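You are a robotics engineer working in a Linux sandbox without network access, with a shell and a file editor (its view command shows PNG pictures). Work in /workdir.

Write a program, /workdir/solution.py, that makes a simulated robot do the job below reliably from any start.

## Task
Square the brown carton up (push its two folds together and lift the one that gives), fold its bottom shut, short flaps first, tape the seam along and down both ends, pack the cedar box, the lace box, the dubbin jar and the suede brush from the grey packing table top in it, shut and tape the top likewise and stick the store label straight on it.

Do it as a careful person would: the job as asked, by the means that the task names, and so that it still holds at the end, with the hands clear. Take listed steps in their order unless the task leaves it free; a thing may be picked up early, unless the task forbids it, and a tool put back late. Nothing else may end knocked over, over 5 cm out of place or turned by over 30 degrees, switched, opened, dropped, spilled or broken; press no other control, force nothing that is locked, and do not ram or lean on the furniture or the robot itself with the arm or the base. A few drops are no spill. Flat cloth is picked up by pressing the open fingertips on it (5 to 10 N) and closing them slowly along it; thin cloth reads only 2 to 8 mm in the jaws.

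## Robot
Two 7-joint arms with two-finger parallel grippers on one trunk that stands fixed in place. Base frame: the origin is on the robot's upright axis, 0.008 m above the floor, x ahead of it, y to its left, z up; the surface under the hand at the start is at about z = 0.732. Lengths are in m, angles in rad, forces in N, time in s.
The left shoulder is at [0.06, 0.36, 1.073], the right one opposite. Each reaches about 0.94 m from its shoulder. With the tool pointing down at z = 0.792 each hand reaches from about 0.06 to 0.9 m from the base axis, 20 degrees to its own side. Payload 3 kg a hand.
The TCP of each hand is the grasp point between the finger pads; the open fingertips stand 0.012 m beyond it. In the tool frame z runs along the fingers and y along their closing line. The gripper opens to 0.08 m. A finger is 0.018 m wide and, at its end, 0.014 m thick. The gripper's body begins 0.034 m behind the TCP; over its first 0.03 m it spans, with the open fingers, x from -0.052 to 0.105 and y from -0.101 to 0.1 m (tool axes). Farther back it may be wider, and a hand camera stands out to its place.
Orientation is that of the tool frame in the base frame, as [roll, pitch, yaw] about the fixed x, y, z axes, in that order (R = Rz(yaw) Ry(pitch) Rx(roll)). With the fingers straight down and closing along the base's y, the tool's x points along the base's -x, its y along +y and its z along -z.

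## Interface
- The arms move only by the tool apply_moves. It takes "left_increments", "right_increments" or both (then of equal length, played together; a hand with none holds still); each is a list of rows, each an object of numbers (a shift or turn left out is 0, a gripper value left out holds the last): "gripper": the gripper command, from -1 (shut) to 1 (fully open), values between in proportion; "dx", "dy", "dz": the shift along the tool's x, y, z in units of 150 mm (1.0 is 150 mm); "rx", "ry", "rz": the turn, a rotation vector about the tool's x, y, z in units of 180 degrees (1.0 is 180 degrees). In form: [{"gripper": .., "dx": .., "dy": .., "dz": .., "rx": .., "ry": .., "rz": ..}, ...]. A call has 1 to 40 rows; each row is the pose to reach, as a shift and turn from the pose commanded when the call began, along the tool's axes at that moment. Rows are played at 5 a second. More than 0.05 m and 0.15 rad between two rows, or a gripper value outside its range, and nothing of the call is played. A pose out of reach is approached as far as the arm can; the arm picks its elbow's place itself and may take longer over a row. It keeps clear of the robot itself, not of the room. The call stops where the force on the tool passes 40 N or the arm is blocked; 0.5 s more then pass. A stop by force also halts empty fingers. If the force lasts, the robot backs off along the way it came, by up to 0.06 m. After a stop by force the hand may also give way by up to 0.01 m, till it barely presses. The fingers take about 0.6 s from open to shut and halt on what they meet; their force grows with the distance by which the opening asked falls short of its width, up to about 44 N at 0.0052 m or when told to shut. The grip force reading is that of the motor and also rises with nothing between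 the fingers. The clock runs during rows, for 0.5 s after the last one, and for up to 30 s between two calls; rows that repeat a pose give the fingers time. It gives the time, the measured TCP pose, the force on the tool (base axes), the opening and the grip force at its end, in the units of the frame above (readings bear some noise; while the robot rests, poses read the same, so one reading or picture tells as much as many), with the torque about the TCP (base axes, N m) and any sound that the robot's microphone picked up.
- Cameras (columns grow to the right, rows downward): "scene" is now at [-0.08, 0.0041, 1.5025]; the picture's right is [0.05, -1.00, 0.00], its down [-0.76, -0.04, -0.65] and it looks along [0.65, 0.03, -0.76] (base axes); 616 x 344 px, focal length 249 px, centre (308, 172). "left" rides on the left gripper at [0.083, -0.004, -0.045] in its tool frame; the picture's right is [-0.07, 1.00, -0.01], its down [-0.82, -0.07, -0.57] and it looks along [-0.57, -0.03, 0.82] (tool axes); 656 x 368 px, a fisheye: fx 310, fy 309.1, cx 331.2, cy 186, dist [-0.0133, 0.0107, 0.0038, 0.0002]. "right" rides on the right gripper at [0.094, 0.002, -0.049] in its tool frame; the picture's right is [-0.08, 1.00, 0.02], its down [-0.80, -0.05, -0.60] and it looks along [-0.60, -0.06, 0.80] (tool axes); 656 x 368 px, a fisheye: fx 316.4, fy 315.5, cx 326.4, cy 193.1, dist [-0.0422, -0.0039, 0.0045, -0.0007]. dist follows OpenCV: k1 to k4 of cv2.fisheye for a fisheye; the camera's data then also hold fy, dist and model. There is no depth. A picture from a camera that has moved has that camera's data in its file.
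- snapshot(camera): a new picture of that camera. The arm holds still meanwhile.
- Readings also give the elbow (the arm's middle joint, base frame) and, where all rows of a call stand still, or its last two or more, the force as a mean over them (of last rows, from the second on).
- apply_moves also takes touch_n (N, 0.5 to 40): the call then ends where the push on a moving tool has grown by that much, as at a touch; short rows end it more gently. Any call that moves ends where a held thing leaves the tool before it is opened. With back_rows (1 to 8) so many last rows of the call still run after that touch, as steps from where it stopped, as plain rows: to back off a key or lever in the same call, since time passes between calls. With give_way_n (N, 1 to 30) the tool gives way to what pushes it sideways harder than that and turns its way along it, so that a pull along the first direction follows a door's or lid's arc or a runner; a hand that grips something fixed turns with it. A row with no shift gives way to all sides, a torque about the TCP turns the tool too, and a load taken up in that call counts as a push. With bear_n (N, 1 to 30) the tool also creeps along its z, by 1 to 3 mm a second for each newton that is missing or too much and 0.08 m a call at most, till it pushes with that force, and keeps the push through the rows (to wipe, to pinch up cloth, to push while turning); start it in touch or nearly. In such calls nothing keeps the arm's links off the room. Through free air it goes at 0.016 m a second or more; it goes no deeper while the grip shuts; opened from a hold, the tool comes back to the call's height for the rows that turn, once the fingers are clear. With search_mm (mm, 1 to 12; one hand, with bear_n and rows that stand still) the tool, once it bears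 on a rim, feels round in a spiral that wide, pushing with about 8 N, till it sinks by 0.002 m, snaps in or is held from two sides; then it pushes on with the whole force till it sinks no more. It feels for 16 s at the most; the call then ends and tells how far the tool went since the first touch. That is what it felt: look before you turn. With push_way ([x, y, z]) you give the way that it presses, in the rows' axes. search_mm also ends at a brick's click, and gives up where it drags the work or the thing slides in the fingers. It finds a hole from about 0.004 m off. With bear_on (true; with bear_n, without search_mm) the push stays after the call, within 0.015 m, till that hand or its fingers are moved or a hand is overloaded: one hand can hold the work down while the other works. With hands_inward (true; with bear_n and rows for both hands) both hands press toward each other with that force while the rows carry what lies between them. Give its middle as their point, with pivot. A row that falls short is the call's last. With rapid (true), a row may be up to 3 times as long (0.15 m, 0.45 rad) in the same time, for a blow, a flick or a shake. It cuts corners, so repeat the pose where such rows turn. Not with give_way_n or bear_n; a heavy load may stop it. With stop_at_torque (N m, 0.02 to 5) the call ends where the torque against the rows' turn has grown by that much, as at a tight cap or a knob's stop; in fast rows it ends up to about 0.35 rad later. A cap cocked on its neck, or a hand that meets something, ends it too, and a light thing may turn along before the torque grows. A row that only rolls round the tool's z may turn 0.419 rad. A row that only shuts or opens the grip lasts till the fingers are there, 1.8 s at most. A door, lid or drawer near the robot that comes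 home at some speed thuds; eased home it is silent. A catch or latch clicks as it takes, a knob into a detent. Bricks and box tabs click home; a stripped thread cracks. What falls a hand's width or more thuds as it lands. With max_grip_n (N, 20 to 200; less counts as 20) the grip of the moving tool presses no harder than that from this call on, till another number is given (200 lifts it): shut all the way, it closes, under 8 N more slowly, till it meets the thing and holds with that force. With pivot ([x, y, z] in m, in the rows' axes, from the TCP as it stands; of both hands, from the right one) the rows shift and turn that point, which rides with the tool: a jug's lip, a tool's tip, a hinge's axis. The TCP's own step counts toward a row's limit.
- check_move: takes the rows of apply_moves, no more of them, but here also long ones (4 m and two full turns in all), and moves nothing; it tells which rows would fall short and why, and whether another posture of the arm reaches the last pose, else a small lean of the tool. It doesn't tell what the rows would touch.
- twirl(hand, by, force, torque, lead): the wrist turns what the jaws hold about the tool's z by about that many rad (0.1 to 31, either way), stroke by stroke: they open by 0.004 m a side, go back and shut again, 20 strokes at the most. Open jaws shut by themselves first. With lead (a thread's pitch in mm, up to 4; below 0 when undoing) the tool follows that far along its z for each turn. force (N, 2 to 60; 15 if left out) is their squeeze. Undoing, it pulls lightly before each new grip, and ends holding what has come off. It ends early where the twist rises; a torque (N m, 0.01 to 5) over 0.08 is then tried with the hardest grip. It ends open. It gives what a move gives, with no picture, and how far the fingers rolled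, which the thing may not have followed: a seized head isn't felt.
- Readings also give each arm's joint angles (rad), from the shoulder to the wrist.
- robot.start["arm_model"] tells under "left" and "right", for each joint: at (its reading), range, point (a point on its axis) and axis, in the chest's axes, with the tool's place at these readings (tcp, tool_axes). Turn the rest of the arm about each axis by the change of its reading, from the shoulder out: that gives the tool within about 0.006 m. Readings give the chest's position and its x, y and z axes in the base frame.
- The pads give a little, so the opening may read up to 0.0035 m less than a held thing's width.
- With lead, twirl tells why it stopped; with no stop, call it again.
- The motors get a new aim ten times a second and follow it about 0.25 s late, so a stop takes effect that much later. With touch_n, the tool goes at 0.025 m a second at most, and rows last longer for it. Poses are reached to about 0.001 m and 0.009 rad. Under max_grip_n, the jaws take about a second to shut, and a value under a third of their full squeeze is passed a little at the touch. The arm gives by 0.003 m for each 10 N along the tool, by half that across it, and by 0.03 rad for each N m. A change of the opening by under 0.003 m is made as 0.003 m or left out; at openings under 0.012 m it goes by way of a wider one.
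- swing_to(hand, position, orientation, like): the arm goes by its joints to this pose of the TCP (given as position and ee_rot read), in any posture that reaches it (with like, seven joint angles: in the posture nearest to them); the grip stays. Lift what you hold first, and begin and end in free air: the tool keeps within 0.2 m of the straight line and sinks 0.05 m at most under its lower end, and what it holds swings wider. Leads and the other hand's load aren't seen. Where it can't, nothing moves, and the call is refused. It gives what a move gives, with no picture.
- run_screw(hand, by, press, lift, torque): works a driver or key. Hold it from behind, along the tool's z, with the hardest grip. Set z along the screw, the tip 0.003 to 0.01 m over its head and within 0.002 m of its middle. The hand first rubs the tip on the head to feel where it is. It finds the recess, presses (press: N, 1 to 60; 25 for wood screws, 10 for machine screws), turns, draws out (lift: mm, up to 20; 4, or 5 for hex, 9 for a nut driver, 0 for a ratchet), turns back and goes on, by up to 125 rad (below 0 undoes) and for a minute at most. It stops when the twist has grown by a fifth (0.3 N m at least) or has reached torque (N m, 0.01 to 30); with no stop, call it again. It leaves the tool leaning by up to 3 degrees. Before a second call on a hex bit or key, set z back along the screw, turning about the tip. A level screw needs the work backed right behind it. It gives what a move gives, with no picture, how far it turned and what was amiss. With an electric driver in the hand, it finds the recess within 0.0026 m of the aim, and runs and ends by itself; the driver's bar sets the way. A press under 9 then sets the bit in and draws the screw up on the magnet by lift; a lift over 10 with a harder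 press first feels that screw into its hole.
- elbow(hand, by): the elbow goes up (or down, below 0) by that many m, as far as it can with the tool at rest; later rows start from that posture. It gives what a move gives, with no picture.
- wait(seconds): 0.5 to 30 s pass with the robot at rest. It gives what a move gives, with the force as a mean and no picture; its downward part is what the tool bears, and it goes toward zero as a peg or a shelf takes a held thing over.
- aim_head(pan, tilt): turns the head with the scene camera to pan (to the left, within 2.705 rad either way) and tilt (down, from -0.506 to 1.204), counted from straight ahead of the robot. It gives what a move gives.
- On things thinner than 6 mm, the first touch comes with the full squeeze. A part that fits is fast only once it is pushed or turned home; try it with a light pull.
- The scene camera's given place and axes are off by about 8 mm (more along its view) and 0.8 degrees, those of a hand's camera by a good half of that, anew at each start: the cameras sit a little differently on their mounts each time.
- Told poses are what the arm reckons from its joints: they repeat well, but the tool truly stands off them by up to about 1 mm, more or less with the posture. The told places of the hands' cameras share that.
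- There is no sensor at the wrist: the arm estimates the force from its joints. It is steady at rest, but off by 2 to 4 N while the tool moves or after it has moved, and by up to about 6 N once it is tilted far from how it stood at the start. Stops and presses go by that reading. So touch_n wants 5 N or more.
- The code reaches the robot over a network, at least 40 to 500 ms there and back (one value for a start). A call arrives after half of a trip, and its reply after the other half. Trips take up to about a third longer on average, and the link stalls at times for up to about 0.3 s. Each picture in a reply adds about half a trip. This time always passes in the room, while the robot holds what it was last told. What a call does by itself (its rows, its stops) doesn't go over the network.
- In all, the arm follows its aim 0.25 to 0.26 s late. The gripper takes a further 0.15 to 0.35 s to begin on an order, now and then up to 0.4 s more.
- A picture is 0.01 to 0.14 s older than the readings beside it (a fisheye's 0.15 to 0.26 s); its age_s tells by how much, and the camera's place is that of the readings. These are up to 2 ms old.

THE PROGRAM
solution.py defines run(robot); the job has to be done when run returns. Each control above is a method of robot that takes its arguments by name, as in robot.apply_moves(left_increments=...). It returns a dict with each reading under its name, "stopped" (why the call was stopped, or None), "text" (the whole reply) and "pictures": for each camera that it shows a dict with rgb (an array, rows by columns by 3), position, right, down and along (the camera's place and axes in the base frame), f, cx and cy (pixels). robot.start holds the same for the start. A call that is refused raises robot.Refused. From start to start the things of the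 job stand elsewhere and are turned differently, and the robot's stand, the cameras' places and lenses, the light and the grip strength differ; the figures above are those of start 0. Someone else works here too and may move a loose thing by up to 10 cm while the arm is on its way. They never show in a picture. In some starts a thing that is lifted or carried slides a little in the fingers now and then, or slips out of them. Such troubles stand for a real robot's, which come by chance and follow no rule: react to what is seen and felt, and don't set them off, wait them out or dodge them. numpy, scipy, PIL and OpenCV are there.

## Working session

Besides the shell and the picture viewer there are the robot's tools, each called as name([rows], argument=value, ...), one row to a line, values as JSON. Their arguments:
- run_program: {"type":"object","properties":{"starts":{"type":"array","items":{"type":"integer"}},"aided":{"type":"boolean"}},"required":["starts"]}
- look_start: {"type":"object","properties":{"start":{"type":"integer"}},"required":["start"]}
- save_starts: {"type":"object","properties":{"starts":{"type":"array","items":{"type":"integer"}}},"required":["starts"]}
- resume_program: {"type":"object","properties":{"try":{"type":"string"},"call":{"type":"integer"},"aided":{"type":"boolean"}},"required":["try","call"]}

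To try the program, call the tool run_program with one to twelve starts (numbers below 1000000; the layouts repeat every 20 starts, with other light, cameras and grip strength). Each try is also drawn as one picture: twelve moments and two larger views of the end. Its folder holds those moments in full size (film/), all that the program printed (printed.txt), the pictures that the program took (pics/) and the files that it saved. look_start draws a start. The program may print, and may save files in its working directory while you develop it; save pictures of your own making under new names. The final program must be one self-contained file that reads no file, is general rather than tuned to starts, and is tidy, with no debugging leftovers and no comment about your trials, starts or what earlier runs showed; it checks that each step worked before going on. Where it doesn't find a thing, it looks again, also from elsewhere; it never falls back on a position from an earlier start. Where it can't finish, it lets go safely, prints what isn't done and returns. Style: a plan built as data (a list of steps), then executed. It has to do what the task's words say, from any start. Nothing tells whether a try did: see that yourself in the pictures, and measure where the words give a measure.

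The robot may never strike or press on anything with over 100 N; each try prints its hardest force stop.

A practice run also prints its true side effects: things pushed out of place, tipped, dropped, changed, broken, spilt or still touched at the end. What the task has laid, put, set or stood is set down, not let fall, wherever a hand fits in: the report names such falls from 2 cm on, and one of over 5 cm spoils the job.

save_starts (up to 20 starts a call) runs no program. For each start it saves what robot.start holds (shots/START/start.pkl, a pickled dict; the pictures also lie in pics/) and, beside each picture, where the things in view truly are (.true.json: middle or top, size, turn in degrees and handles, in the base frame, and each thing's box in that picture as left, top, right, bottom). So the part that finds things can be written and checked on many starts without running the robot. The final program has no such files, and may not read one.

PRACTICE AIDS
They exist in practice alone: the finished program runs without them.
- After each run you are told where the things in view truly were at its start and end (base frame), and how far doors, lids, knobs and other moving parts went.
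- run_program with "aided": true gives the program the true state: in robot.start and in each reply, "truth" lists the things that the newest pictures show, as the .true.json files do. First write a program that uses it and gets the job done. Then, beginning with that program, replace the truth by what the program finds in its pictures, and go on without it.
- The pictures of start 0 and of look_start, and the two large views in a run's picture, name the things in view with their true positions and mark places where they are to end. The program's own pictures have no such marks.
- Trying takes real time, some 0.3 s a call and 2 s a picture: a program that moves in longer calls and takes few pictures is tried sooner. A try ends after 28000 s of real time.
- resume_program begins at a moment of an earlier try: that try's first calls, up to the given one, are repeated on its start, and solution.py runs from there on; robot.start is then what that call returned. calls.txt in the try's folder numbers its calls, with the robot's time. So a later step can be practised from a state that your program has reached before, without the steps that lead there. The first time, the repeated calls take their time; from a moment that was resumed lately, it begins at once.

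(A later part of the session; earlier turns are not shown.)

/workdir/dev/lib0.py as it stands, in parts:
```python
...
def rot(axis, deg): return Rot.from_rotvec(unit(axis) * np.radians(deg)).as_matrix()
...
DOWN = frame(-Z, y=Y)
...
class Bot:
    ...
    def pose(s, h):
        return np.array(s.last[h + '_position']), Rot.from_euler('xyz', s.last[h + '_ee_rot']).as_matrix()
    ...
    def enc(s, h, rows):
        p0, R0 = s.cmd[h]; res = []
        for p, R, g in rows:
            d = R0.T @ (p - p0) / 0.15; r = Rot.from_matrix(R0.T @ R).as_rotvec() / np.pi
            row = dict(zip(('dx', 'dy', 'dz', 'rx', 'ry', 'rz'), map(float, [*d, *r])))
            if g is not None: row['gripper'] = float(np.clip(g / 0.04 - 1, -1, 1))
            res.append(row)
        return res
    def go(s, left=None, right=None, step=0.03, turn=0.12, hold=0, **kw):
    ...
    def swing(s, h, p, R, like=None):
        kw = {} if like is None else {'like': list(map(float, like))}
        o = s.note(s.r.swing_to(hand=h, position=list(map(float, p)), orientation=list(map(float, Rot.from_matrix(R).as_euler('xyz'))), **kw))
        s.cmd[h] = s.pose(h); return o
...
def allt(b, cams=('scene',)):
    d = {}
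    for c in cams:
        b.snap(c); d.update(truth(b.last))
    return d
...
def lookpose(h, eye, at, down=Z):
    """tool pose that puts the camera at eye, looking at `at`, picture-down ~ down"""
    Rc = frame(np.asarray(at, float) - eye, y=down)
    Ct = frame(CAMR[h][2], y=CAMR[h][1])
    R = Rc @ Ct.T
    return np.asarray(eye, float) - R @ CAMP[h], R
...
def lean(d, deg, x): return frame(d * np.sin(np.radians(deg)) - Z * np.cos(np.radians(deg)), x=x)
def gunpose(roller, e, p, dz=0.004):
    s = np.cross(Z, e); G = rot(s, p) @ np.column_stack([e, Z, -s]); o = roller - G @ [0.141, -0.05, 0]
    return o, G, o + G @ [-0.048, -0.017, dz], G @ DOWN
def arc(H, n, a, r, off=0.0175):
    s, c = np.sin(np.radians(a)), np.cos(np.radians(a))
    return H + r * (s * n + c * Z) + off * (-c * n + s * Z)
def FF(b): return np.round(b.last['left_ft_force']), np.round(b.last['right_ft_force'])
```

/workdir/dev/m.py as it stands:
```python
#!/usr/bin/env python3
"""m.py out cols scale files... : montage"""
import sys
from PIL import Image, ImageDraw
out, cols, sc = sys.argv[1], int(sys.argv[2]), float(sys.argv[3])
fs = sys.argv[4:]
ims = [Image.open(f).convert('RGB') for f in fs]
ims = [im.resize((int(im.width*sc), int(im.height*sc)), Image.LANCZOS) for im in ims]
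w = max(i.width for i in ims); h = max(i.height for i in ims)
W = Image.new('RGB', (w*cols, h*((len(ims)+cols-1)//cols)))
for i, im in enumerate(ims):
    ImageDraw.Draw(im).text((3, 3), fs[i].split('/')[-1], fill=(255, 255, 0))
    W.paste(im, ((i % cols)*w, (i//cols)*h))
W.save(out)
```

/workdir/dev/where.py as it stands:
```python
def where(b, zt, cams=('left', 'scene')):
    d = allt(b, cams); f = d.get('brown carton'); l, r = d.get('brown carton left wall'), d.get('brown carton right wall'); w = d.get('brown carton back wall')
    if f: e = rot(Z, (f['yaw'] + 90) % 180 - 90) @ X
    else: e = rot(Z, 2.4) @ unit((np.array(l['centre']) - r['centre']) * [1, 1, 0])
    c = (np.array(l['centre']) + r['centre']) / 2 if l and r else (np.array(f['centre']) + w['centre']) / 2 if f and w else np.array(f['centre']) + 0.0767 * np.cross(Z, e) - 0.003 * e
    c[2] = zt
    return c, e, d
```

resume_program(try="050_start14", call=276, aided=true)

```text
start 14: the program ran to its end; ended at 541 s after 55 calls; force stops 0; side effects: kit carton back top is still touched; kit gun is still touched; kit carton front top is still touched; picture: runs/056_start14/film.png
truly, at the start (base frame, m): brown carton middle [0.674, 0.004, 0.739], turned -76.0 degrees; cedar box middle [0.731, 0.35, 0.755], turned 171.0 degrees; brown carton inside top [0.631, -0.007, 0.815], turned -76.0 degrees; lace box middle [0.765, 0.243, 0.75], turned 123.0 degrees; dubbin jar middle [0.424, 0.099, 0.759], turned -125.0 degrees; suede brush middle [0.583, 0.23, 0.753], turned -171.0 degrees; store label middle [0.383, -0.528, 0.812], turned -118.0 degrees; brown carton back bottom flap middle [0.624, -0.163, 0.748], turned to 0.0 degrees (shut 90.0, open 0.0); red tape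 gun middle [0.55, -0.37, 0.766], turned -44.0 degrees; brown carton back wall middle [0.71, -0.142, 0.748], turned to 178.0 degrees (shut 90.0, open 0.0); brown carton left bottom flap middle [0.583, 0.017, 0.745], turned to 0.0 degrees (shut 90.0, open 0.0); brown carton left wall middle [0.666, 0.038, 0.745], turned to 2.0 degrees (shut 90.0, open 0.0); brown carton front bottom flap middle [0.588, -0.018, 0.739], turned to 0.0 degrees (shut 90.0, open 0.0); brown carton left top flap middle [0.748, 0.058, 0.745], turned to 0.0 degrees (shut 90.0, open 0.0); brown carton back top flap middle [0.797, -0.12, 0.748], turned to 0.0 degrees (shut 90.0, open 0.0); brown carton front top flap middle [0.76, 0.025, 0.739], turned to 0.0 degrees (shut 90.0, open 0.0)
truly, at the end (base frame, m): brown carton middle [0.57, -0.117, 0.789], turned -173.0 degrees; store label middle [0.383, -0.528, 0.812], turned -118.0 degrees; brown carton right top flap middle [0.485, -0.049, 0.836], turned to 90.0 degrees (shut 90.0, open 0.0); brown carton back top flap middle [0.55, -0.003, 0.84], turned to 90.3 degrees (shut 90.0, open 0.0); red tape gun middle [0.758, -0.039, 0.982], turned 1.0 degrees; brown carton right wall middle [0.447, -0.055, 0.789], turned to 87.6 degrees (shut 90.0, open 0.0); brown carton front top flap middle [0.567, -0.087, 0.862], turned to 53.9 degrees (shut 90.0, open 0.0); brown carton back wall middle [0.546, 0.034, 0.789], turned to 92.4 degrees (shut 90.0, open 0.0); brown carton left top flap middle [0.631, -0.034, 0.836], turned to 90.0 degrees (shut 90.0, open 0.0); brown carton left wall middle [0.669, -0.028, 0.789], turned to 87.6 degrees (shut 90.0, open 0.0); leaflet middle [0.961, -0.103, 0.87], turned -89.0 degrees; store box lid middle [0.976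, 0.293, 0.863], turned -92.0 degrees
truly, parts that move: brown carton back bottom flap turns from 90 (shut) to 0 (open) degrees: 0 at the start, 0 to 90.1 on the way, 90 at the end; brown carton back wall turns from 90 (shut) to 0 (open) degrees: 178 at the start, 92.4 to 178 on the way, 92.4 at the end; brown carton left bottom flap turns from 90 (shut) to 0 (open) degrees: 0 at the start, 0 to 89.8 on the way, 89.7 at the end; brown carton left wall turns from 90 (shut) to 0 (open) degrees: 2 at the start, 2 to 87.6 on the way, 87.6 at the end; brown carton front bottom flap turns from 90 (shut) to 0 (open) degrees: 0 at the start, 0 to 90.1 on the way, 90 at the end; brown carton left top flap turns from 90 (shut) to 0 (open) degrees: 0 at the start, 0 to 119.6 on the way, 90 at the end; brown carton back top flap turns from 90 (shut) to 0 (open) degrees: 0 at the start, -52.6 to 90.3 on the way, 90.3 at the end; brown carton front top flap turns from 90 (shut) to 0 (open) degrees: 0 at the start, -52.8 to 90.3 on the way, 53.9 at the end
(0, 0.038, 0, 0.047) b=-53 f=-53 l=0 r=-0 [0.562, -0.107, 0.789] 177.0 F [0. 1. 0.] [-2. -0.  0.]
[0.195, 1.19, 0.761, 0.833, -0.611, 1.457, -0.895] [-0.04, 0.173, 0.859, 2.506, -1.599, 0.625, 0.684]
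(9, 0.038, 42, 0.045) b=-53 f=-53 l=12 r=44 [0.564, -0.106, 0.79] 177.0 F [ 6.  0. -1.] [-8.  2. -1.]
(42, 0.056, 42, 0.045) b=-53 f=-53 l=36 r=52 [0.55, -0.106, 0.789] 176.0 F [ 2. -0.  0.] [-4.  1.  2.]
(90, 0.044, 90, 0.043) b=-53 f=-53 l=89 r=91 [0.555, -0.107, 0.789] 176.0 F [-1.  0.  7.] [-4. -0.  4.]
(119, 0.042, 118, 0.042) l=120 r=114 [0.556, -0.107, 0.789] 176.0 F [-1.  1.  7.] [-2.  0.  5.]
(45, 0.05, 45, 0.05) b=-53 f=-53 l=62 r=59 [0.556, -0.107, 0.789] 176.0 F [-1.  2. -1.] [-1.  0. -2.]
hold b=-53 f=-53 l=90 r=90 [0.556, -0.106, 0.789] 176.0 F [ 1. -0.  2.] [-1. -0. -1.]
45 b=-52 f=40 l=90 r=89 [0.563, -0.102, 0.789] 179.0 F [ 1. -1.  2.] [-1. -1.  6.]
75 b=-52 f=71 l=89 r=89 [0.563, -0.102, 0.789] 179.0 F [ 2. -1.  2.] [ 1.  1. 10.]
90 b=-52 f=85 l=90 r=89 [0.563, -0.102, 0.789] 179.0 F [ 2. -1.  2.] [-1.  5.  9.]
b=-52 f=90 l=90 r=90 [0.563, -0.102, 0.789] 179.0 F [ 2. -1.  1.] [-2.  5. 11.]
0 b=-2 f=90 l=90 r=90 [0.563, -0.105, 0.789] 179.0 F [0. 2. 1.] [-2.  1. 10.]
45 b=39 f=90 l=90 r=90 [0.565, -0.109, 0.789] -178.0 F [3. 2. 2.] [-1. -1. 10.]
75 b=69 f=90 l=90 r=90 [0.568, -0.114, 0.789] -175.0 F [1. 1. 2.] [-1. -3. 10.]
90 b=89 f=90 l=90 r=90 [0.57, -0.117, 0.789] -173.0 F [2. 4. 4.] [-0. -3.  9.]
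b=90 f=90 l=90 r=90 [0.57, -0.117, 0.789] -173.0 F [-0.  5. 11.] [ 0. -3.  9.]
b=90 f=54 l=90 r=90 [0.57, -0.117, 0.789] -173.0 F [ 0.  3. 12.] [-1. -0.  1.]
0.022
[-1.  4. 13.] [ 0.  0. -0.] {'name': 'red tape gun', 'centre': [0.758, -0.039, 0.982], 'size': [0.307, 0.125, 0.058], 'yaw': 1.0, 'tilt': 90, 'foot_top_z': [0.826, 1.137], 'handles': [[0.738, -0.038, 1.074]]} [-0.346, 0.822, 0.728, 1.583, 1.328, 1.056, 0.846] b=90 f=54 l=90 r=90 [0.57, -0.117, 0.789] -173.0 F [-1.  4. 13.] [ 0.  0. -0.]
```

```bash
cd /workdir/dev
cat > e33.py <<'EOF'
def run(robot):
    b = Bot(robot); zt = 0.737
    c, e, d = where(b, zt); s = np.cross(Z, e); top = c + 0.1025 * Z
    def fl(cams=('scene',)):
        d = allt(b, cams); return ' '.join(f"{k.split()[2][0]}={v['now']:.0f}" for k, v in sorted(d.items()) if 'top flap' in k) + f" {d.get('brown carton', {}).get('centre')} {d.get('brown carton', {}).get('yaw')} F {FF(b)[0]} {FF(b)[1]}"
    def S(side, a, off=-0.0035, up=0.0):
        n = -side * e; t = 10 if side > 0 else 40; R = lean(n, t, side * s)
        nrm = np.cos(np.radians(a)) * n - np.sin(np.radians(a)) * Z
        r = np.interp(a, [0, 30, 80], [0.068 - 0.014 * np.sin(np.radians(t)), 0.066 - 0.014 * np.sin(np.radians(t + 30)), 0.043])
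        return (arc(top - 0.11 * n - 0.0035 * Z, n, a, r, 0.0035 + 0.014 * abs(nrm @ R[:, 1]) + off) - 0.011 * R[:, 2] + up * Z, R, 0)
    def ms(*aa, **k): b.go(left=[S(1, a, **k) for a in aa], right=[S(-1, a, **k) for a in aa], step=0.01, hold=1); print(aa[-1], fl())
    b.go(left=[S(1, 0, 0.02, 0.025)], max_grip_n=200); b.go(right=[S(-1, 0, 0.03, 0.06)])
    ms(0, off=0.015); ms(0, 10, 20); ms(30, 45); ms(60, 75, 90); ms(105, 119); ms(90, 65, 45)
    b.go(left=[S(1, 45, up=0.06)], right=[S(-1, 45, up=0.06)]); b.go(right=[(top - 0.2 * s + 0.14 * Z, lean(s, 0, -s))])
    c, e, d = where(b, zt); s = np.cross(Z, e); top = c + 0.1025 * Z; Rh = lean(e, 0, s)
    hold = lambda z: (top + 0.04 * s + z * Z, Rh, 0.08)
    def L1(a, up=0.0, de=0.047):
        t = np.interp(a, [-20, 20, 57, 90], [0, 33, 33, 8]); R = lean(s, t, -s)
        edge = arc(top - 0.075 * s + de * e, s, a, np.interp(a, [-25, -10], [0.076, 0.067]), 0.0035 + 0.018 * np.sin(np.radians(max(0, a + t - 90))))
        return (edge - R @ [-0.009, 0, np.interp(a, [-25, -10], [0.0, 0.012])] + up * Z, R, 0.08)
    def L2(a, up=0.0, de=-0.088):
        R = lean(e, 12, -e)
        edge = arc(top + 0.075 * s + de * e, -s, a, np.interp(a, [-5, 10, 30, 70], [0.076, 0.066, 0.066, 0.055]), 0.0035)
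        return (edge - R @ [0.009, 0.02, np.interp(a, [-5, 10], [0.001, 0.012])] + up * Z, R, 0.04)
    b.go(left=[hold(0.1), hold(0.06)], right=[L1(-80, 0.14), L1(-80, 0.03)]); b.go(left=[hold(0.002)], step=0.01, hold=1); print('hold', fl(('left', 'scene')))
    for aa in ((-60, -45, -30, -15, 0), (15, 30, 48)):
        b.go(right=[L1(a) for a in aa], step=0.01, hold=1); print(aa[-1], fl())
    b.go(left=[hold(0.13)], step=0.02)
    b.go(right=[L1(a) for a in (57, 68, 79, 90)], step=0.008, hold=1); print(fl())
    b.go(right=[L1(90, -0.0045)], step=0.002, hold=1); print(fl())
    b.go(left=[L2(-80, 0.12), L2(-80, 0.025)])
    for aa in ((-60, -45, -30, -15, 0), (15, 30, 45), (60, 75, 90)):
        b.go(left=[L2(a) for a in aa], step=0.01, hold=1); print(aa[-1], fl())
    b.go(left=[L2(90, -0.005)], step=0.002, hold=1); print(fl())
    b.go(right=[L1(90, 0.03), ([0.58, -0.33, 1.0], DOWN, 0.06)]); print(fl(('scene', 'left')))
    d = allt(b, ('scene', 'right')); g = d['red tape gun']; G = rot(Z, g['yaw']); R = G @ DOWN; p = np.array(g['centre']) + G @ [-0.048, -0.017, 0.004]
    b.go(right=[(p + 0.1 * Z, R, 0.06), (p + 0.03 * Z, R, 0.06)]); b.go(right=[(p, R, 0.06)], step=0.006); b.go(right=[(p, R, 0)], hold=4)
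    b.go(right=[(p + 0.2 * Z, R, 0)]); print(b.last['right_gripper_width'])
    b.go(right=[(*gunpose(top + 0.15 * e - 0.2 * s + 0.03 * Z, e, 88)[2:], 0), (*gunpose(top + 0.15 * e + 0.0 * Z, e, 88)[2:], 0)], hold=2); print(fl(('scene', 'left')))
EOF
cat lib0.py where.py e33.py > ../solution.py
```

```text
(no output)
```

resume_program(try="050_start14", call=276, aided=true)

```text
start 14: the program crashed; ended at 518 s after 42 calls; force stops 0; side effects: kit carton back top is still touched; kit carton front top is still touched; picture: runs/057_start14/film.png
truly, at the start (base frame, m): brown carton middle [0.674, 0.004, 0.739], turned -76.0 degrees; cedar box middle [0.731, 0.35, 0.755], turned 171.0 degrees; brown carton inside top [0.631, -0.007, 0.815], turned -76.0 degrees; lace box middle [0.765, 0.243, 0.75], turned 123.0 degrees; dubbin jar middle [0.424, 0.099, 0.759], turned -125.0 degrees; suede brush middle [0.583, 0.23, 0.753], turned -171.0 degrees; store label middle [0.383, -0.528, 0.812], turned -118.0 degrees; brown carton back bottom flap middle [0.624, -0.163, 0.748], turned to 0.0 degrees (shut 90.0, open 0.0); red tape gun middle [0.55, -0.37, 0.766], turned -44.0 degrees; brown carton back wall middle [0.71, -0.142, 0.748], turned to 178.0 degrees (shut 90.0, open 0.0); brown carton left bottom flap middle [0.583, 0.017, 0.745], turned to 0.0 degrees (shut 90.0, open 0.0); brown carton left wall middle [0.666, 0.038, 0.745], turned to 2.0 degrees (shut 90.0, open 0.0); brown carton front bottom flap middle [0.588, -0.018, 0.739], turned to 0.0 degrees (shut 90.0, open 0.0); brown carton left top flap middle [0.748, 0.058, 0.745], turned to 0.0 degrees (shut 90.0, open 0.0); brown carton back top flap middle [0.797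, -0.12, 0.748], turned to 0.0 degrees (shut 90.0, open 0.0); brown carton front top flap middle [0.76, 0.025, 0.739], turned to 0.0 degrees (shut 90.0, open 0.0)
truly, at the end (base frame, m): brown carton middle [0.564, -0.105, 0.789], turned 177.0 degrees; lace box middle [0.511, -0.029, 0.789], turned 89.0 degrees; dubbin jar middle [0.568, -0.026, 0.799], turned -124.0 degrees; store label middle [0.383, -0.528, 0.812], turned -118.0 degrees; brown carton left top flap middle [0.638, -0.033, 0.836], turned to 89.7 degrees (shut 90.0, open 0.0); brown carton front top flap middle [0.566, -0.067, 0.84], turned to 89.4 degrees (shut 90.0, open 0.0); brown carton back top flap middle [0.566, 0.062, 0.876], turned to -20.2 degrees (shut 90.0, open 0.0); brown carton left wall middle [0.676, -0.033, 0.789], turned to 87.6 degrees (shut 90.0, open 0.0); brown carton right top flap middle [0.491, -0.023, 0.836], turned to 89.6 degrees (shut 90.0, open 0.0); brown carton left bottom flap middle [0.638, -0.033, 0.742], turned to 89.7 degrees (shut 90.0, open 0.0); brown carton front bottom flap middle [0.566, -0.067, 0.739], turned to 90.0 degrees (shut 90.0, open 0.0); brown carton back wall middle [0.565, 0.049, 0.789], turned to 92.4 degrees (shut 90.0, open 0.0); brown carton right wall middle [0.453, -0.023, 0.789], turned to 87.6 degrees (shut 90.0, open 0.0); brown carton right bottom flap middle [0.491, -0.023, 0.742], turned to 89.7 degrees (shut 90.0, open 0.0); red tape gun middle [0.551, -0.369, 0.766], turned -44.0 degrees; leaflet middle [0.961, -0.103, 0.87], turned -89.0 degrees
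truly, parts that move: brown carton back bottom flap turns from 90 (shut) to 0 (open) degrees: 0 at the start, 0 to 90.1 on the way, 90 at the end; brown carton back wall turns from 90 (shut) to 0 (open) degrees: 178 at the start, 92.4 to 178 on the way, 92.4 at the end; brown carton left bottom flap turns from 90 (shut) to 0 (open) degrees: 0 at the start, 0 to 89.8 on the way, 89.7 at the end; brown carton left wall turns from 90 (shut) to 0 (open) degrees: 2 at the start, 2 to 87.6 on the way, 87.6 at the end; brown carton front bottom flap turns from 90 (shut) to 0 (open) degrees: 0 at the start, 0 to 90.1 on the way, 90 at the end; brown carton left top flap turns from 90 (shut) to 0 (open) degrees: 0 at the start, 0 to 115.9 on the way, 89.7 at the end; brown carton back top flap turns from 90 (shut) to 0 (open) degrees: 0 at the start, -56.3 to 0 on the way, -20.2 at the end; brown carton front top flap turns from 90 (shut) to 0 (open) degrees: 0 at the start, -52.8 to 89.4 on the way, 89.4 at the end
0 b=-53 f=-53 l=0 r=-0 [0.562, -0.107, 0.789] 177.0 F [-1.  2. -0.] [-1.  0.  1.]
20 b=-53 f=-53 l=22 r=22 [0.562, -0.107, 0.789] 177.0 F [5. 1. 0.] [-5.  1.  1.]
45 b=-53 f=-53 l=47 r=48 [0.563, -0.107, 0.789] 177.0 F [1. 0. 4.] [-1.  3.  2.]
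90 b=-53 f=-53 l=91 r=90 [0.563, -0.107, 0.789] 177.0 F [-4.  3.  7.] [0. 1. 3.]
119 l=116 r=116 [0.563, -0.107, 0.789] 177.0 F [ 1. -1.  7.] [-4. -0.  9.]
45 b=-53 f=-53 l=60 r=60 [0.563, -0.107, 0.789] 177.0 F [ 1.  2. -1.] [-2. -0. -0.]
hold b=-53 f=-53 l=97 r=97 [0.563, -0.107, 0.789] 177.0 F [-1. -0.  3.] [-0. -1. -0.]
0 b=-53 f=-1 l=97 r=97 [0.564, -0.106, 0.789] 177.0 F [-1.  0.  4.] [-1. -1.  2.]
48 b=-53 f=46 l=97 r=97 [0.564, -0.106, 0.789] 177.0 F [-1.  0.  4.] [ 1. -1.  3.]
b=-53 f=83 l=90 r=89 [0.564, -0.105, 0.789] 177.0 F [-0.  0. -0.] [-2. -0.  6.]
b=-53 f=88 l=90 r=90 [0.564, -0.105, 0.789] 177.0 F [-0.  0. -0.] [-2. -1.  6.]
  !! left stopped  err [ 0.0026  0.0292 -0.0081] 0.005 
0 b=-22 f=89 l=90 r=90 [0.564, -0.105, 0.789] 177.0 F [-0.  1. -1.] [-1.  1.  5.]
  !! left stopped  err [0.0065 0.0741 0.0111] 0.005 
45 b=-22 f=89 l=90 r=90 [0.564, -0.105, 0.789] 177.0 F [ 0.  1. -1.] [-1.  1.  5.]
  !! left stopped  err [0.0072 0.0878 0.0538] 0.005 
90 b=-22 f=89 l=90 r=90 [0.564, -0.105, 0.789] 177.0 F [ 0.  1. -1.] [-1.  1.  5.]
  !! left stopped  err [0.0051 0.0644 0.0434] 0.004 
Traceback (most recent call last):
  File "solution.py", line 154, in run
    b.go(left=[L2(90, -0.005)], step=0.002, hold=1); print(fl())
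    ~~~~^^^^^^^^^^^^^^^^^^^^^^^^^^^^^^^^^^^^^^^^^^^
  File "solution.py", line 56, in go
    o = s.note(s.r.apply_moves(**{h + '_increments': s.enc(h, rows[h][i:j]) for h in rows}, **kw))
               ~~~~~~~~~~~~~~~^^^^^^^^^^^^^^^^^^^^^^^^^^^^^^^^^^^^^^^^^^^^^^^^^^^^^^^^^^^^^^^^^^^
Refused: row 1 steps farther than a row can; nothing moved
```

```bash
cd /workdir/dev && sed -n 300,320p ../runs/057_start14/calls.txt | tr '\n' ';'; cat > e34.py <<'EOF'
def run(robot):
    b = Bot(robot); zt = 0.737
    t = robot.start['text']; print(t[:300]); print(t[-400:]); print(robot.start['left_joint angles'], robot.start['right_joint angles'], robot.start['left_position'], robot.start['right_position'])
EOF
cat lib0.py where.py e34.py > ../solution.py
```

```text
300 497.9 s snapshot;301 500.7 s apply_moves;302 500.8 s snapshot;303 503.0 s apply_moves;304 503.1 s snapshot;305 505.1 s apply_moves;306 507.2 s apply_moves;307 507.3 s snapshot;308 508.7 s apply_moves;309 508.8 s snapshot;310 513.0 s apply_moves;311 514.9 s apply_moves;312 515.0 s snapshot;313 515.8 s apply_moves;314 515.9 s snapshot;315 516.7 s apply_moves;316 516.7 s snapshot;317 517.9 s apply_moves;
```

resume_program(try="057_start14", call=312)

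```text
start 14: the program ran to its end; ended at 515 s after 0 calls; force stops 0; side effects: kit carton back top is still touched; kit carton front top is still touched; picture: runs/058_start14/film.png
truly, at the start (base frame, m): brown carton middle [0.674, 0.004, 0.739], turned -76.0 degrees; cedar box middle [0.731, 0.35, 0.755], turned 171.0 degrees; brown carton inside top [0.631, -0.007, 0.815], turned -76.0 degrees; lace box middle [0.765, 0.243, 0.75], turned 123.0 degrees; dubbin jar middle [0.424, 0.099, 0.759], turned -125.0 degrees; suede brush middle [0.583, 0.23, 0.753], turned -171.0 degrees; store label middle [0.383, -0.528, 0.812], turned -118.0 degrees; brown carton back bottom flap middle [0.624, -0.163, 0.748], turned to 0.0 degrees (shut 90.0, open 0.0); red tape gun middle [0.55, -0.37, 0.766], turned -44.0 degrees; brown carton back wall middle [0.71, -0.142, 0.748], turned to 178.0 degrees (shut 90.0, open 0.0); brown carton left bottom flap middle [0.583, 0.017, 0.745], turned to 0.0 degrees (shut 90.0, open 0.0); brown carton left wall middle [0.666, 0.038, 0.745], turned to 2.0 degrees (shut 90.0, open 0.0); brown carton front bottom flap middle [0.588, -0.018, 0.739], turned to 0.0 degrees (shut 90.0, open 0.0); brown carton left top flap middle [0.748, 0.058, 0.745], turned to 0.0 degrees (shut 90.0, open 0.0); brown carton back top flap middle [0.797, -0.12, 0.748], turned to 0.0 degrees (shut 90.0, open 0.0); brown carton front top flap middle [0.76, 0.025, 0.739], turned to 0.0 degrees (shut 90.0, open 0.0)
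truly, at the end (base frame, m): brown carton middle [0.564, -0.105, 0.789], turned 177.0 degrees; cedar box middle [0.569, -0.026, 0.758], turned 88.0 degrees; lace box middle [0.511, -0.029, 0.789], turned 89.0 degrees; dubbin jar middle [0.568, -0.026, 0.799], turned -124.0 degrees; suede brush middle [0.501, -0.024, 0.76], turned 85.0 degrees; store label middle [0.383, -0.528, 0.812], turned -118.0 degrees; brown carton left top flap middle [0.638, -0.033, 0.836], turned to 89.7 degrees (shut 90.0, open 0.0); brown carton front top flap middle [0.566, -0.067, 0.84], turned to 89.3 degrees (shut 90.0, open 0.0); brown carton back top flap middle [0.566, 0.063, 0.875], turned to -21.5 degrees (shut 90.0, open 0.0); brown carton left wall middle [0.676, -0.033, 0.789], turned to 87.6 degrees (shut 90.0, open 0.0); brown carton right top flap middle [0.491, -0.023, 0.836], turned to 89.6 degrees (shut 90.0, open 0.0); brown carton left bottom flap middle [0.638, -0.033, 0.742], turned to 89.7 degrees (shut 90.0, open 0.0); brown carton front bottom flap middle [0.566, -0.067, 0.739], turned to 90.0 degrees (shut 90.0, open 0.0); brown carton back wall middle [0.565, 0.049, 0.789], turned to 92.4 degrees (shut 90.0, open 0.0); brown carton back bottom flap middle [0.563, 0.01, 0.739], turned to 90.0 degrees (shut 90.0, open 0.0); brown carton right wall middle [0.453, -0.023, 0.789], turned to 87.6 degrees (shut 90.0, open 0.0)
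truly, parts that move: brown carton back bottom flap turns from 90 (shut) to 0 (open) degrees: 0 at the start, 0 to 90.1 on the way, 90 at the end; brown carton back wall turns from 90 (shut) to 0 (open) degrees: 178 at the start, 92.4 to 178 on the way, 92.4 at the end; brown carton left bottom flap turns from 90 (shut) to 0 (open) degrees: 0 at the start, 0 to 89.8 on the way, 89.7 at the end; brown carton left wall turns from 90 (shut) to 0 (open) degrees: 2 at the start, 2 to 87.6 on the way, 87.6 at the end; brown carton front bottom flap turns from 90 (shut) to 0 (open) degrees: 0 at the start, 0 to 90.1 on the way, 90 at the end; brown carton left top flap turns from 90 (shut) to 0 (open) degrees: 0 at the start, 0 to 115.9 on the way, 89.7 at the end; brown carton back top flap turns from 90 (shut) to 0 (open) degrees: 0 at the start, -56.3 to 0 on the way, -21.5 at the end; brown carton front top flap turns from 90 (shut) to 0 (open) degrees: 0 at the start, -52.8 to 89.3 on the way, 89.3 at the end
taken
taken
[-0.435, 0.265, 1.021, 2.393, -0.691, 0.525, 1.087] [0.044, 0.562, 0.456, 1.981, -0.147, 0.567, -0.974] [0.4896, 0.062, 0.9107] [0.6099, -0.0518, 0.8558]
```

```bash
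cd /workdir/dev && cat > e34.py <<'EOF'
def run(robot):
    b = Bot(robot); zt = 0.737
    e = rot(Z, -3) @ X; s = np.cross(Z, e); top = np.array([0.5655, -0.028, zt + 0.1025])
    L0, R0 = b.cmd['left'], b.cmd['right']
    def probe(tag, pr, Rr, pl, Rl):
        rows = {'left': [(L0[0] + 0.1 * s, L0[1], None), (pl + 0.15 * s, Rl, None)] + [(pl + k * 0.005 * s, Rl, None) for k in range(29, -6, -1)]}
        rows['right'] = [(R0[0], R0[1], None)] + [(pr, Rr, None)] * (len(rows['left']) - 1)
        o = robot.check_move(**{h + '_increments': b.enc(h, rows[h]) for h in rows})
        print(tag, o['text'][:330].replace('\n', ' | '))
    for de, rs, t, yw, le, lt, lr in ((0.047, -0.02, 8, 0, -0.088, 12, 0), (0.047, -0.04, 15, 0, -0.088, 12, 0), (0.047, -0.05, 15, 0, -0.095, 15, 0), (0.07, -0.04, 15, 0, -0.095, 15, 0), (0.085, -0.04, 15, 0, -0.095, 15, 0), (0.06, -0.04, 15, 20, -0.095, 15, 0), (0.07, -0.04, 15, 35, -0.095, 15, 0)):
        Rr = lean(rot(Z, yw) @ s, t, rot(Z, yw) @ -s); Rl = rot(e, -lr) @ lean(e, lt, -e)
        probe((de, rs, t, yw, le, lt), top + de * e + rs * s + 0.005 * Z - 0.012 * Rr[:, 2], Rr, top + le * e + 0.005 * Z - 0.012 * Rl[:, 2], Rl)
EOF
cat lib0.py where.py e34.py > ../solution.py
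```

```text
(no output)
```

resume_program(try="057_start14", call=312)

```text
start 14: the program ran to its end; ended at 516 s after 7 calls; force stops 0; side effects: kit carton back top is still touched; kit carton front top is still touched; picture: runs/059_start14/film.png
truly, at the start (base frame, m): brown carton middle [0.674, 0.004, 0.739], turned -76.0 degrees; cedar box middle [0.731, 0.35, 0.755], turned 171.0 degrees; brown carton inside top [0.631, -0.007, 0.815], turned -76.0 degrees; lace box middle [0.765, 0.243, 0.75], turned 123.0 degrees; dubbin jar middle [0.424, 0.099, 0.759], turned -125.0 degrees; suede brush middle [0.583, 0.23, 0.753], turned -171.0 degrees; store label middle [0.383, -0.528, 0.812], turned -118.0 degrees; brown carton back bottom flap middle [0.624, -0.163, 0.748], turned to 0.0 degrees (shut 90.0, open 0.0); red tape gun middle [0.55, -0.37, 0.766], turned -44.0 degrees; brown carton back wall middle [0.71, -0.142, 0.748], turned to 178.0 degrees (shut 90.0, open 0.0); brown carton left bottom flap middle [0.583, 0.017, 0.745], turned to 0.0 degrees (shut 90.0, open 0.0); brown carton left wall middle [0.666, 0.038, 0.745], turned to 2.0 degrees (shut 90.0, open 0.0); brown carton front bottom flap middle [0.588, -0.018, 0.739], turned to 0.0 degrees (shut 90.0, open 0.0); brown carton left top flap middle [0.748, 0.058, 0.745], turned to 0.0 degrees (shut 90.0, open 0.0); brown carton back top flap middle [0.797, -0.12, 0.748], turned to 0.0 degrees (shut 90.0, open 0.0); brown carton front top flap middle [0.76, 0.025, 0.739], turned to 0.0 degrees (shut 90.0, open 0.0)
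truly, at the end (base frame, m): brown carton middle [0.564, -0.105, 0.789], turned 177.0 degrees; dubbin jar middle [0.568, -0.026, 0.799], turned -124.0 degrees; store label middle [0.383, -0.528, 0.812], turned -118.0 degrees; brown carton left top flap middle [0.638, -0.033, 0.836], turned to 89.7 degrees (shut 90.0, open 0.0); brown carton front top flap middle [0.566, -0.067, 0.84], turned to 89.3 degrees (shut 90.0, open 0.0); brown carton back top flap middle [0.566, 0.063, 0.875], turned to -21.7 degrees (shut 90.0, open 0.0); brown carton left wall middle [0.676, -0.033, 0.789], turned to 87.6 degrees (shut 90.0, open 0.0); brown carton right top flap middle [0.491, -0.023, 0.836], turned to 89.6 degrees (shut 90.0, open 0.0); brown carton left bottom flap middle [0.638, -0.033, 0.742], turned to 89.7 degrees (shut 90.0, open 0.0); brown carton back wall middle [0.565, 0.049, 0.789], turned to 92.4 degrees (shut 90.0, open 0.0); brown carton back bottom flap middle [0.563, 0.01, 0.739], turned to 90.0 degrees (shut 90.0, open 0.0); brown carton right wall middle [0.453, -0.023, 0.789], turned to 87.6 degrees (shut 90.0, open 0.0); brown carton right bottom flap middle [0.491, -0.023, 0.742], turned to 89.7 degrees (shut 90.0, open 0.0); red tape gun middle [0.551, -0.369, 0.766], turned -44.0 degrees; leaflet middle [0.961, -0.103, 0.87], turned -89.0 degrees
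truly, parts that move: brown carton back bottom flap turns from 90 (shut) to 0 (open) degrees: 0 at the start, 0 to 90 on the way, 90 at the end; brown carton back wall turns from 90 (shut) to 0 (open) degrees: 178 at the start, 92.4 to 178 on the way, 92.4 at the end; brown carton left bottom flap turns from 90 (shut) to 0 (open) degrees: 0 at the start, 0 to 89.7 on the way, 89.7 at the end; brown carton left wall turns from 90 (shut) to 0 (open) degrees: 2 at the start, 2 to 87.6 on the way, 87.6 at the end; brown carton front bottom flap turns from 90 (shut) to 0 (open) degrees: 0 at the start, 0 to 0 on the way, 0 at the end; brown carton left top flap turns from 90 (shut) to 0 (open) degrees: 0 at the start, 0 to 89.7 on the way, 89.7 at the end; brown carton back top flap turns from 90 (shut) to 0 (open) degrees: 0 at the start, -21.7 to 0 on the way, -21.7 at the end; brown carton front top flap turns from 90 (shut) to 0 (open) degrees: 0 at the start, 0 to 89.3 on the way, 89.3 at the end
(0.047, -0.02, 8, 0, -0.088, 12) left hand would fall short: row 25, 26, 27, 28, 29, 30, 31, 32, 33, 34, 35, 36, 37 (row 25: the arm would meet the other arm; short by 0.004 m and 0.0 rad; no clear posture reaches the last pose from here; it does with the tool turned by [-0.017, -0.262, 0.0] rad about the base axes)
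(0.047, -0.04, 15, 0, -0.088, 12) left hand would fall short: row 32, 33, 34, 35, 36, 37 (row 32: the arm would meet the other arm; short by 0.008 m and 0.0 rad; no clear posture reaches the last pose from here; it does with the tool turned by [-0.017, -0.262, 0.0] rad about the base axes)
(0.047, -0.05, 15, 0, -0.095, 15) left hand would fall short: row 37 (row 37: the arm would meet the other arm; short by 0.004 m and 0.0 rad; no clear posture reaches the last pose from here; it does with the tool turned by [-0.244, 0.017, -0.07] rad about the base axes)
(0.07, -0.04, 15, 0, -0.095, 15) every row is in reach
(0.085, -0.04, 15, 0, -0.095, 15) every row is in reach
(0.06, -0.04, 15, 20, -0.095, 15) every row is in reach
(0.07, -0.04, 15, 35, -0.095, 15) every row is in reach
```

```bash
cd /workdir/dev
cat > e35.py <<'EOF'
def run(robot):
    b = Bot(robot); zt = 0.737
    e = rot(Z, -3) @ X; s = np.cross(Z, e); top = np.array([0.5645, -0.029, zt + 0.1025])
    def fl(cams=('scene',)):
        d = allt(b, cams); return ' '.join(f"{k.split()[2][0]}={v['now']:.0f}" for k, v in sorted(d.items()) if 'top flap' in k) + f" {d.get('brown carton', {}).get('centre')} {d.get('brown carton', {}).get('yaw')} F {FF(b)[0]} {FF(b)[1]}"
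    def L1(a, up=0.0, de=0.047):
        t = np.interp(a, [-20, 20, 57, 90], [0, 33, 33, 13]); R = lean(s, t, -s)
        edge = arc(top - 0.075 * s + de * e, s, a, np.interp(a, [-25, -10], [0.076, 0.065]), 0.0035 + 0.018 * np.sin(np.radians(max(0, a + t - 90))))
        return (edge - R @ [-0.009, 0, np.interp(a, [-25, -10], [0.0, 0.011])] + up * Z, R, 0.08)
    def L2(a, up=0.0, de=-0.085, t=30):
        R = lean(e, t, -e)
        edge = arc(top + 0.075 * s + de * e, -s, a, np.interp(a, [-5, 10, 30, 70], [0.076, 0.066, 0.066, 0.055]), 0.0035)
        return (edge - R @ [0.009, 0.02, np.interp(a, [-5, 10], [-0.002, 0.011])] + up * Z, R, 0.04)
    def bear(h, n, w):
        p, R = b.cmd[h]; b.go(**{h: [(p, R, w)]}, hold=5, bear_n=n, bear_on=True, push_way=list(map(float, R.T @ -Z))); print('bear', b.pose(h)[0] - p, b.last['text'][:160].replace('\n', '|'))
        b.cmd[h] = (b.pose(h)[0] - 0.0003 * n * Z, R)
    b.go(right=[L1(a) for a in (57, 68, 79, 90)] + [L1(90, -0.003)], step=0.008, hold=1); print(fl())
    bear('right', 14, 0.08); print(fl())
    b.go(left=[L2(-80, 0.12), L2(-80, 0.025)])
    for aa in ((-60, -45, -30, -15, 0), (15, 30, 45), (60, 75, 90)):
        b.go(left=[L2(a) for a in aa], step=0.01, hold=1); print(aa[-1], fl())
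    b.go(left=[L2(90, -0.005)], step=0.002, hold=1); print(fl())
    b.go(right=[L1(90, 0.03), ([0.58, -0.33, 1.0], DOWN, 0.06)]); print(fl(('scene', 'left')), b.pose('right')[0] - b.cmd['right'][0]); b.cmd['right'] = b.pose('right')
    b.go(left=[L2(90, -0.005, t=t) for t in (24, 18, 12)], turn=0.05, hold=1); print(fl()); bear('left', 14, 0.04)
    d = allt(b, ('scene', 'right')); g = d['red tape gun']; G = rot(Z, g['yaw']); R = G @ DOWN; p = np.array(g['centre']) + G @ [-0.048, -0.017, 0.004]
    b.go(right=[(p + 0.1 * Z, R, 0.06), (p + 0.03 * Z, R, 0.06)]); b.go(right=[(p, R, 0.06)], step=0.006); b.go(right=[(p, R, 0)], hold=4)
    b.go(right=[(p + 0.2 * Z, R, 0)]); print(b.last['right_gripper_width'])
    b.go(right=[(*gunpose(top + 0.15 * e - 0.2 * s + 0.03 * Z, e, 88)[2:], 0), (*gunpose(top + 0.15 * e + 0.0 * Z, e, 88)[2:], 0)], hold=2); print(fl(('scene', 'left')))
    c, e, d = where(b, zt); s = np.cross(Z, e); top = c + 0.106 * Z; r = 0.0125; W = 0.1135; print(c, e)
    def G(x, z, p=88): return (*gunpose(top + x * e + z * Z, e, p)[2:], 0)
    def roller():
        p, R = b.pose('right'); return p + R @ DOWN.T @ np.array([0.189, -0.033, -0.004]) - top
    b.go(right=[G(W + r + 0.02, -0.055)], step=0.015); b.go(right=[G(W + r + 0.003, -0.055)], step=0.006, hold=1); print('pre', *FF(b), b.last['right_moment'], roller())
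    b.go(right=[G(W + r - 0.009, -0.055)], step=0.003, hold=2); print('press', *FF(b), b.last['right_moment'], roller(), fl())
    b.go(right=[G(W + r - 0.009, -0.004)], step=0.008, hold=1); print('up', *FF(b), roller())
    b.go(right=[G(W - 0.007 + (r - 0.002) * np.cos(a), -0.002 + r * np.sin(a)) for a in np.radians([22, 45, 67, 90])], step=0.005, hold=1); print('corner', *FF(b), roller())
    b.go(right=[G(0.02, r - 0.002)], step=0.01, hold=1); print('top', *FF(b), roller(), fl())
    p, R = b.cmd['left']; b.go(left=[(p + 0.03 * Z, R)], step=0.01); b.go(left=[(p + [-0.03, 0.2, 0.06], R)]); b.cmd['left'] = b.pose('left'); print(fl())
    b.go(right=[G(-0.02, r - 0.003, 70), G(-0.06, r - 0.005, 52), G(-W + 0.004, r - 0.007, 40)], step=0.012, hold=1); print('near', *FF(b), roller(), fl())
    Rs = lean(-s, 10, s); q = top + 0.05 * e + 0.0 * s - Rs @ [0.009, 0, 0.011]
    b.go(left=[(q + 0.2 * s + 0.06 * Z, Rs, 0.06), (q + 0.03 * Z, Rs, 0.06)]); b.go(left=[(q, Rs, 0.06)], step=0.005); bear('left', 14, 0.06); print(fl())
    b.go(right=[G(-W + 0.006 - r * np.sin(a), -0.007 + r * np.cos(a), 40) for a in np.radians([22, 45, 67, 90])], step=0.005, hold=1); print('corner', *FF(b), roller())
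    b.go(right=[G(-W - r + 0.006, -0.058, 35)], step=0.008, hold=1); print('down', *FF(b), roller(), fl())
    b.go(right=[G(-W - r - 0.02, -0.05, 35), G(-W - r - 0.03, 0.05, 45)], step=0.015)
    b.go(left=[(q + 0.05 * Z, Rs, 0.08), (q + 0.15 * Z + 0.05 * s, Rs, 0.08)]); b.cmd['left'] = b.pose('left')
    p, R, g = G(-W - r - 0.03, 0.05, 45); b.go(right=[(p - 0.25 * s, R, g)]); print(fl(('left', 'scene')))
    for eye, at in (([0.74, 0.1, 0.98], [0.65, -0.03, 0.82]), ([0.36, 0.05, 0.97], [0.48, -0.03, 0.82])):
        q, Q = lookpose('left', np.array(eye), at, down=Z)
        try: b.swing('left', q, Q); d = allt(b, ('left',))
        except Exception as x: print(x)
EOF
cat lib0.py where.py e35.py > ../solution.py
```

```text
(no output)
```

resume_program(try="057_start14", call=305, aided=true)

```text
start 14: the program ran to its end; ended at 589 s after 59 calls; force stops 0; side effects: kit gun is still touched; picture: runs/060_start14/film.png
truly, at the start (base frame, m): brown carton middle [0.674, 0.004, 0.739], turned -76.0 degrees; cedar box middle [0.731, 0.35, 0.755], turned 171.0 degrees; brown carton inside top [0.631, -0.007, 0.815], turned -76.0 degrees; lace box middle [0.765, 0.243, 0.75], turned 123.0 degrees; dubbin jar middle [0.424, 0.099, 0.759], turned -125.0 degrees; suede brush middle [0.583, 0.23, 0.753], turned -171.0 degrees; store label middle [0.383, -0.528, 0.812], turned -118.0 degrees; brown carton back bottom flap middle [0.624, -0.163, 0.748], turned to 0.0 degrees (shut 90.0, open 0.0); red tape gun middle [0.55, -0.37, 0.766], turned -44.0 degrees; brown carton back wall middle [0.71, -0.142, 0.748], turned to 178.0 degrees (shut 90.0, open 0.0); brown carton left bottom flap middle [0.583, 0.017, 0.745], turned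 to 0.0 degrees (shut 90.0, open 0.0); brown carton left wall middle [0.666, 0.038, 0.745], turned to 2.0 degrees (shut 90.0, open 0.0); brown carton front bottom flap middle [0.588, -0.018, 0.739], turned to 0.0 degrees (shut 90.0, open 0.0); brown carton left top flap middle [0.748, 0.058, 0.745], turned to 0.0 degrees (shut 90.0, open 0.0); brown carton back top flap middle [0.797, -0.12, 0.748], turned to 0.0 degrees (shut 90.0, open 0.0); brown carton front top flap middle [0.76, 0.025, 0.739], turned to 0.0 degrees (shut 90.0, open 0.0)
truly, at the end (base frame, m): brown carton middle [0.565, -0.105, 0.789], turned 177.0 degrees; store label middle [0.383, -0.528, 0.812], turned -118.0 degrees; red tape gun middle [0.341, -0.095, 1.03], turned -19.0 degrees; brown carton right top flap middle [0.492, -0.023, 0.836], turned to 90.0 degrees (shut 90.0, open 0.0); brown carton right wall middle [0.453, -0.023, 0.789], turned to 87.6 degrees (shut 90.0, open 0.0); brown carton back top flap middle [0.564, 0.011, 0.84], turned to 90.3 degrees (shut 90.0, open 0.0); brown carton front top flap middle [0.567, -0.067, 0.84], turned to 90.3 degrees (shut 90.0, open 0.0); brown carton back wall middle [0.566, 0.049, 0.789], turned to 92.4 degrees (shut 90.0, open 0.0)
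truly, parts that move: brown carton back bottom flap turns from 90 (shut) to 0 (open) degrees: 0 at the start, 0 to 90.1 on the way, 90 at the end; brown carton back wall turns from 90 (shut) to 0 (open) degrees: 178 at the start, 92.4 to 178 on the way, 92.4 at the end; brown carton left bottom flap turns from 90 (shut) to 0 (open) degrees: 0 at the start, 0 to 89.8 on the way, 89.7 at the end; brown carton left wall turns from 90 (shut) to 0 (open) degrees: 2 at the start, 2 to 87.6 on the way, 87.6 at the end; brown carton front bottom flap turns from 90 (shut) to 0 (open) degrees: 0 at the start, 0 to 90.1 on the way, 90 at the end; brown carton left top flap turns from 90 (shut) to 0 (open) degrees: 0 at the start, 0 to 115.9 on the way, 90 at the end; brown carton back top flap turns from 90 (shut) to 0 (open) degrees: 0 at the start, -58.1 to 90.3 on the way, 90.3 at the end; brown carton front top flap turns from 90 (shut) to 0 (open) degrees: 0 at the start, -52.8 to 90.3 on the way, 90.3 at the end
b=-53 f=90 l=90 r=90 [0.564, -0.105, 0.789] 177.0 F [-0. -0. -0.] [-2. -1.  9.]
bear [0.0002 0.0006 0.0025] time_s: 509.5|left_position: [0.5663, 0.0099, 0.9698]|left_ee_rot: [-3.14, 0.002, 1.517]|left_ft_force: [-0.4, 0.0, -0.2]|left_mean force: [-0.46, -0.03, -0.1]|
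b=-53 f=90 l=90 r=90 [0.564, -0.105, 0.789] 177.0 F [-0.  0. -0.] [-3. -1. 14.]
0 b=1 f=90 l=90 r=90 [0.564, -0.105, 0.789] 177.0 F [-2.  2. -2.] [-3. -1. 14.]
45 b=45 f=90 l=90 r=90 [0.564, -0.105, 0.789] 177.0 F [-0. -1.  5.] [-3. -1. 13.]
90 b=88 f=90 l=90 r=90 [0.564, -0.105, 0.789] 177.0 F [-2. -1.  6.] [-3. -1. 13.]
b=90 f=90 l=90 r=90 [0.564, -0.105, 0.789] 177.0 F [-0.  0. 12.] [-3. -1. 13.]
b=90 f=90 l=90 r=90 [0.564, -0.105, 0.789] 177.0 F [ 0.  0. 12.] [-1. -1.  0.] [-0.0013 -0.0001 -0.0013]
b=90 f=90 l=90 r=90 [0.564, -0.105, 0.789] 177.0 F [-2.  1. 11.] [-1. -0. -1.]
bear [-0.0006 -0.0018  0.0044] time_s: 530.5|left_position: [0.4855, -0.0267, 0.855]|left_ee_rot: [-3.14, 0.214, 3.087]|left_ft_force: [-2.9, 1.1, 14.0]|left_mean force: [-2.73, 1.11, 13.48]|
0.022
b=90 f=90 l=90 r=90 [0.564, -0.105, 0.789] 177.0 F [-3.  1. 14.] [ 0. -1. -1.]
[ 0.565 -0.028  0.737] [ 0.9986 -0.0523  0.    ]
pre [-3.  1. 14.] [ 1. -0. -2.] [-0.14, 0.3, -0.19] [ 0.1294 -0.0059 -0.0546]
press [-3.  1. 14.] [ 6. -1. -1.] [-0.15, -0.76, -0.16] [ 0.1256 -0.0057 -0.0545] b=90 f=90 l=90 r=90 [0.564, -0.105, 0.789] 177.0 F [-3.  1. 14.] [ 6. -1. -1.]
up [-3.  1. 14.] [5. 0. 1.] [ 0.1246 -0.0062 -0.003 ]
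corner [-3.  1. 14.] [ 1. -0.  1.] [ 0.1067 -0.0048  0.0119]
top [-3.  1. 14.] [ 1. -1.  3.] [ 0.0204 -0.0003  0.0119] b=90 f=90 l=90 r=90 [0.564, -0.105, 0.789] 177.0 F [-3.  1. 14.] [ 1. -1.  3.]
b=90 f=90 l=90 r=90 [0.564, -0.105, 0.789] 177.0 F [ 0. -1.  1.] [ 2. -0.  3.]
near [1. 0. 2.] [ 1. -1.  7.] [-0.1047  0.0064  0.0106] b=90 f=90 l=90 r=90 [0.564, -0.105, 0.789] 177.0 F [1. 0. 2.] [ 1. -1.  7.]
bear [ 0.0011  0.0018 -0.0014] time_s: 573.6|left_position: [0.6157, -0.0358, 0.854]|left_ee_rot: [-3.14, 0.175, 1.524]|left_ft_force: [-5.4, 2.4, 13.9]|left_mean force: [-4.93, 2.18, 12.33]|
b=90 f=90 l=90 r=90 [0.564, -0.105, 0.789] 177.0 F [-5.  2. 14.] [ 1. -1.  6.]
corner [-6.  3. 14.] [-2. -1. 14.] [-0.1127  0.0082  0.0033]
down [-5.  3. 14.] [ 1. -0. 13.] [-0.1099  0.0076 -0.044 ] b=90 f=90 l=90 r=90 [0.564, -0.105, 0.789] 177.0 F [-5.  3. 14.] [ 1. -0. 13.]
  !! right stopped  err [0.011  0.1815 0.0001] 0.007 
b=90 f=90 l=90 r=90 [0.565, -0.105, 0.789] 177.0 F [ 1.  1. -1.] [ 2. -0. -1.]
```

```bash
cd /workdir && ls runs/060_start14/pics/*.png | tail -9; sed -n 335,365p runs/060_start14/calls.txt | tr '\n' ';'; python3 dev/m.py /tmp/a.png 2 1 $(ls runs/060_start14/pics/*.png | tail -6)
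```

```text
runs/060_start14/pics/389_scene.png
runs/060_start14/pics/392_scene.png
runs/060_start14/pics/394_scene.png
runs/060_start14/pics/398_scene.png
runs/060_start14/pics/401_scene.png
runs/060_start14/pics/405_left.png
runs/060_start14/pics/406_scene.png
runs/060_start14/pics/408_left.png
runs/060_start14/pics/410_left.png
335 544.6 s snapshot;336 546.1 s apply_moves;337 547.4 s apply_moves;338 549.2 s apply_moves;339 549.3 s snapshot;340 551.5 s apply_moves;341 553.3 s apply_moves;342 555.8 s apply_moves;343 555.9 s snapshot;344 557.1 s apply_moves;345 559.1 s apply_moves;346 559.2 s snapshot;347 565.2 s apply_moves;348 565.2 s snapshot;349 570.0 s apply_moves;350 571.8 s apply_moves;351 573.6 s apply_moves;352 573.7 s snapshot;353 575.3 s apply_moves;354 577.6 s apply_moves;355 577.7 s snapshot;356 580.5 s apply_moves;357 582.4 s apply_moves;358 584.5 s apply_moves;359 584.6 s snapshot;360 584.6 s snapshot;361 586.2 s swing_to;362 586.2 s snapshot;363 589.1 s swing_to;364 589.2 s snapshot;
```

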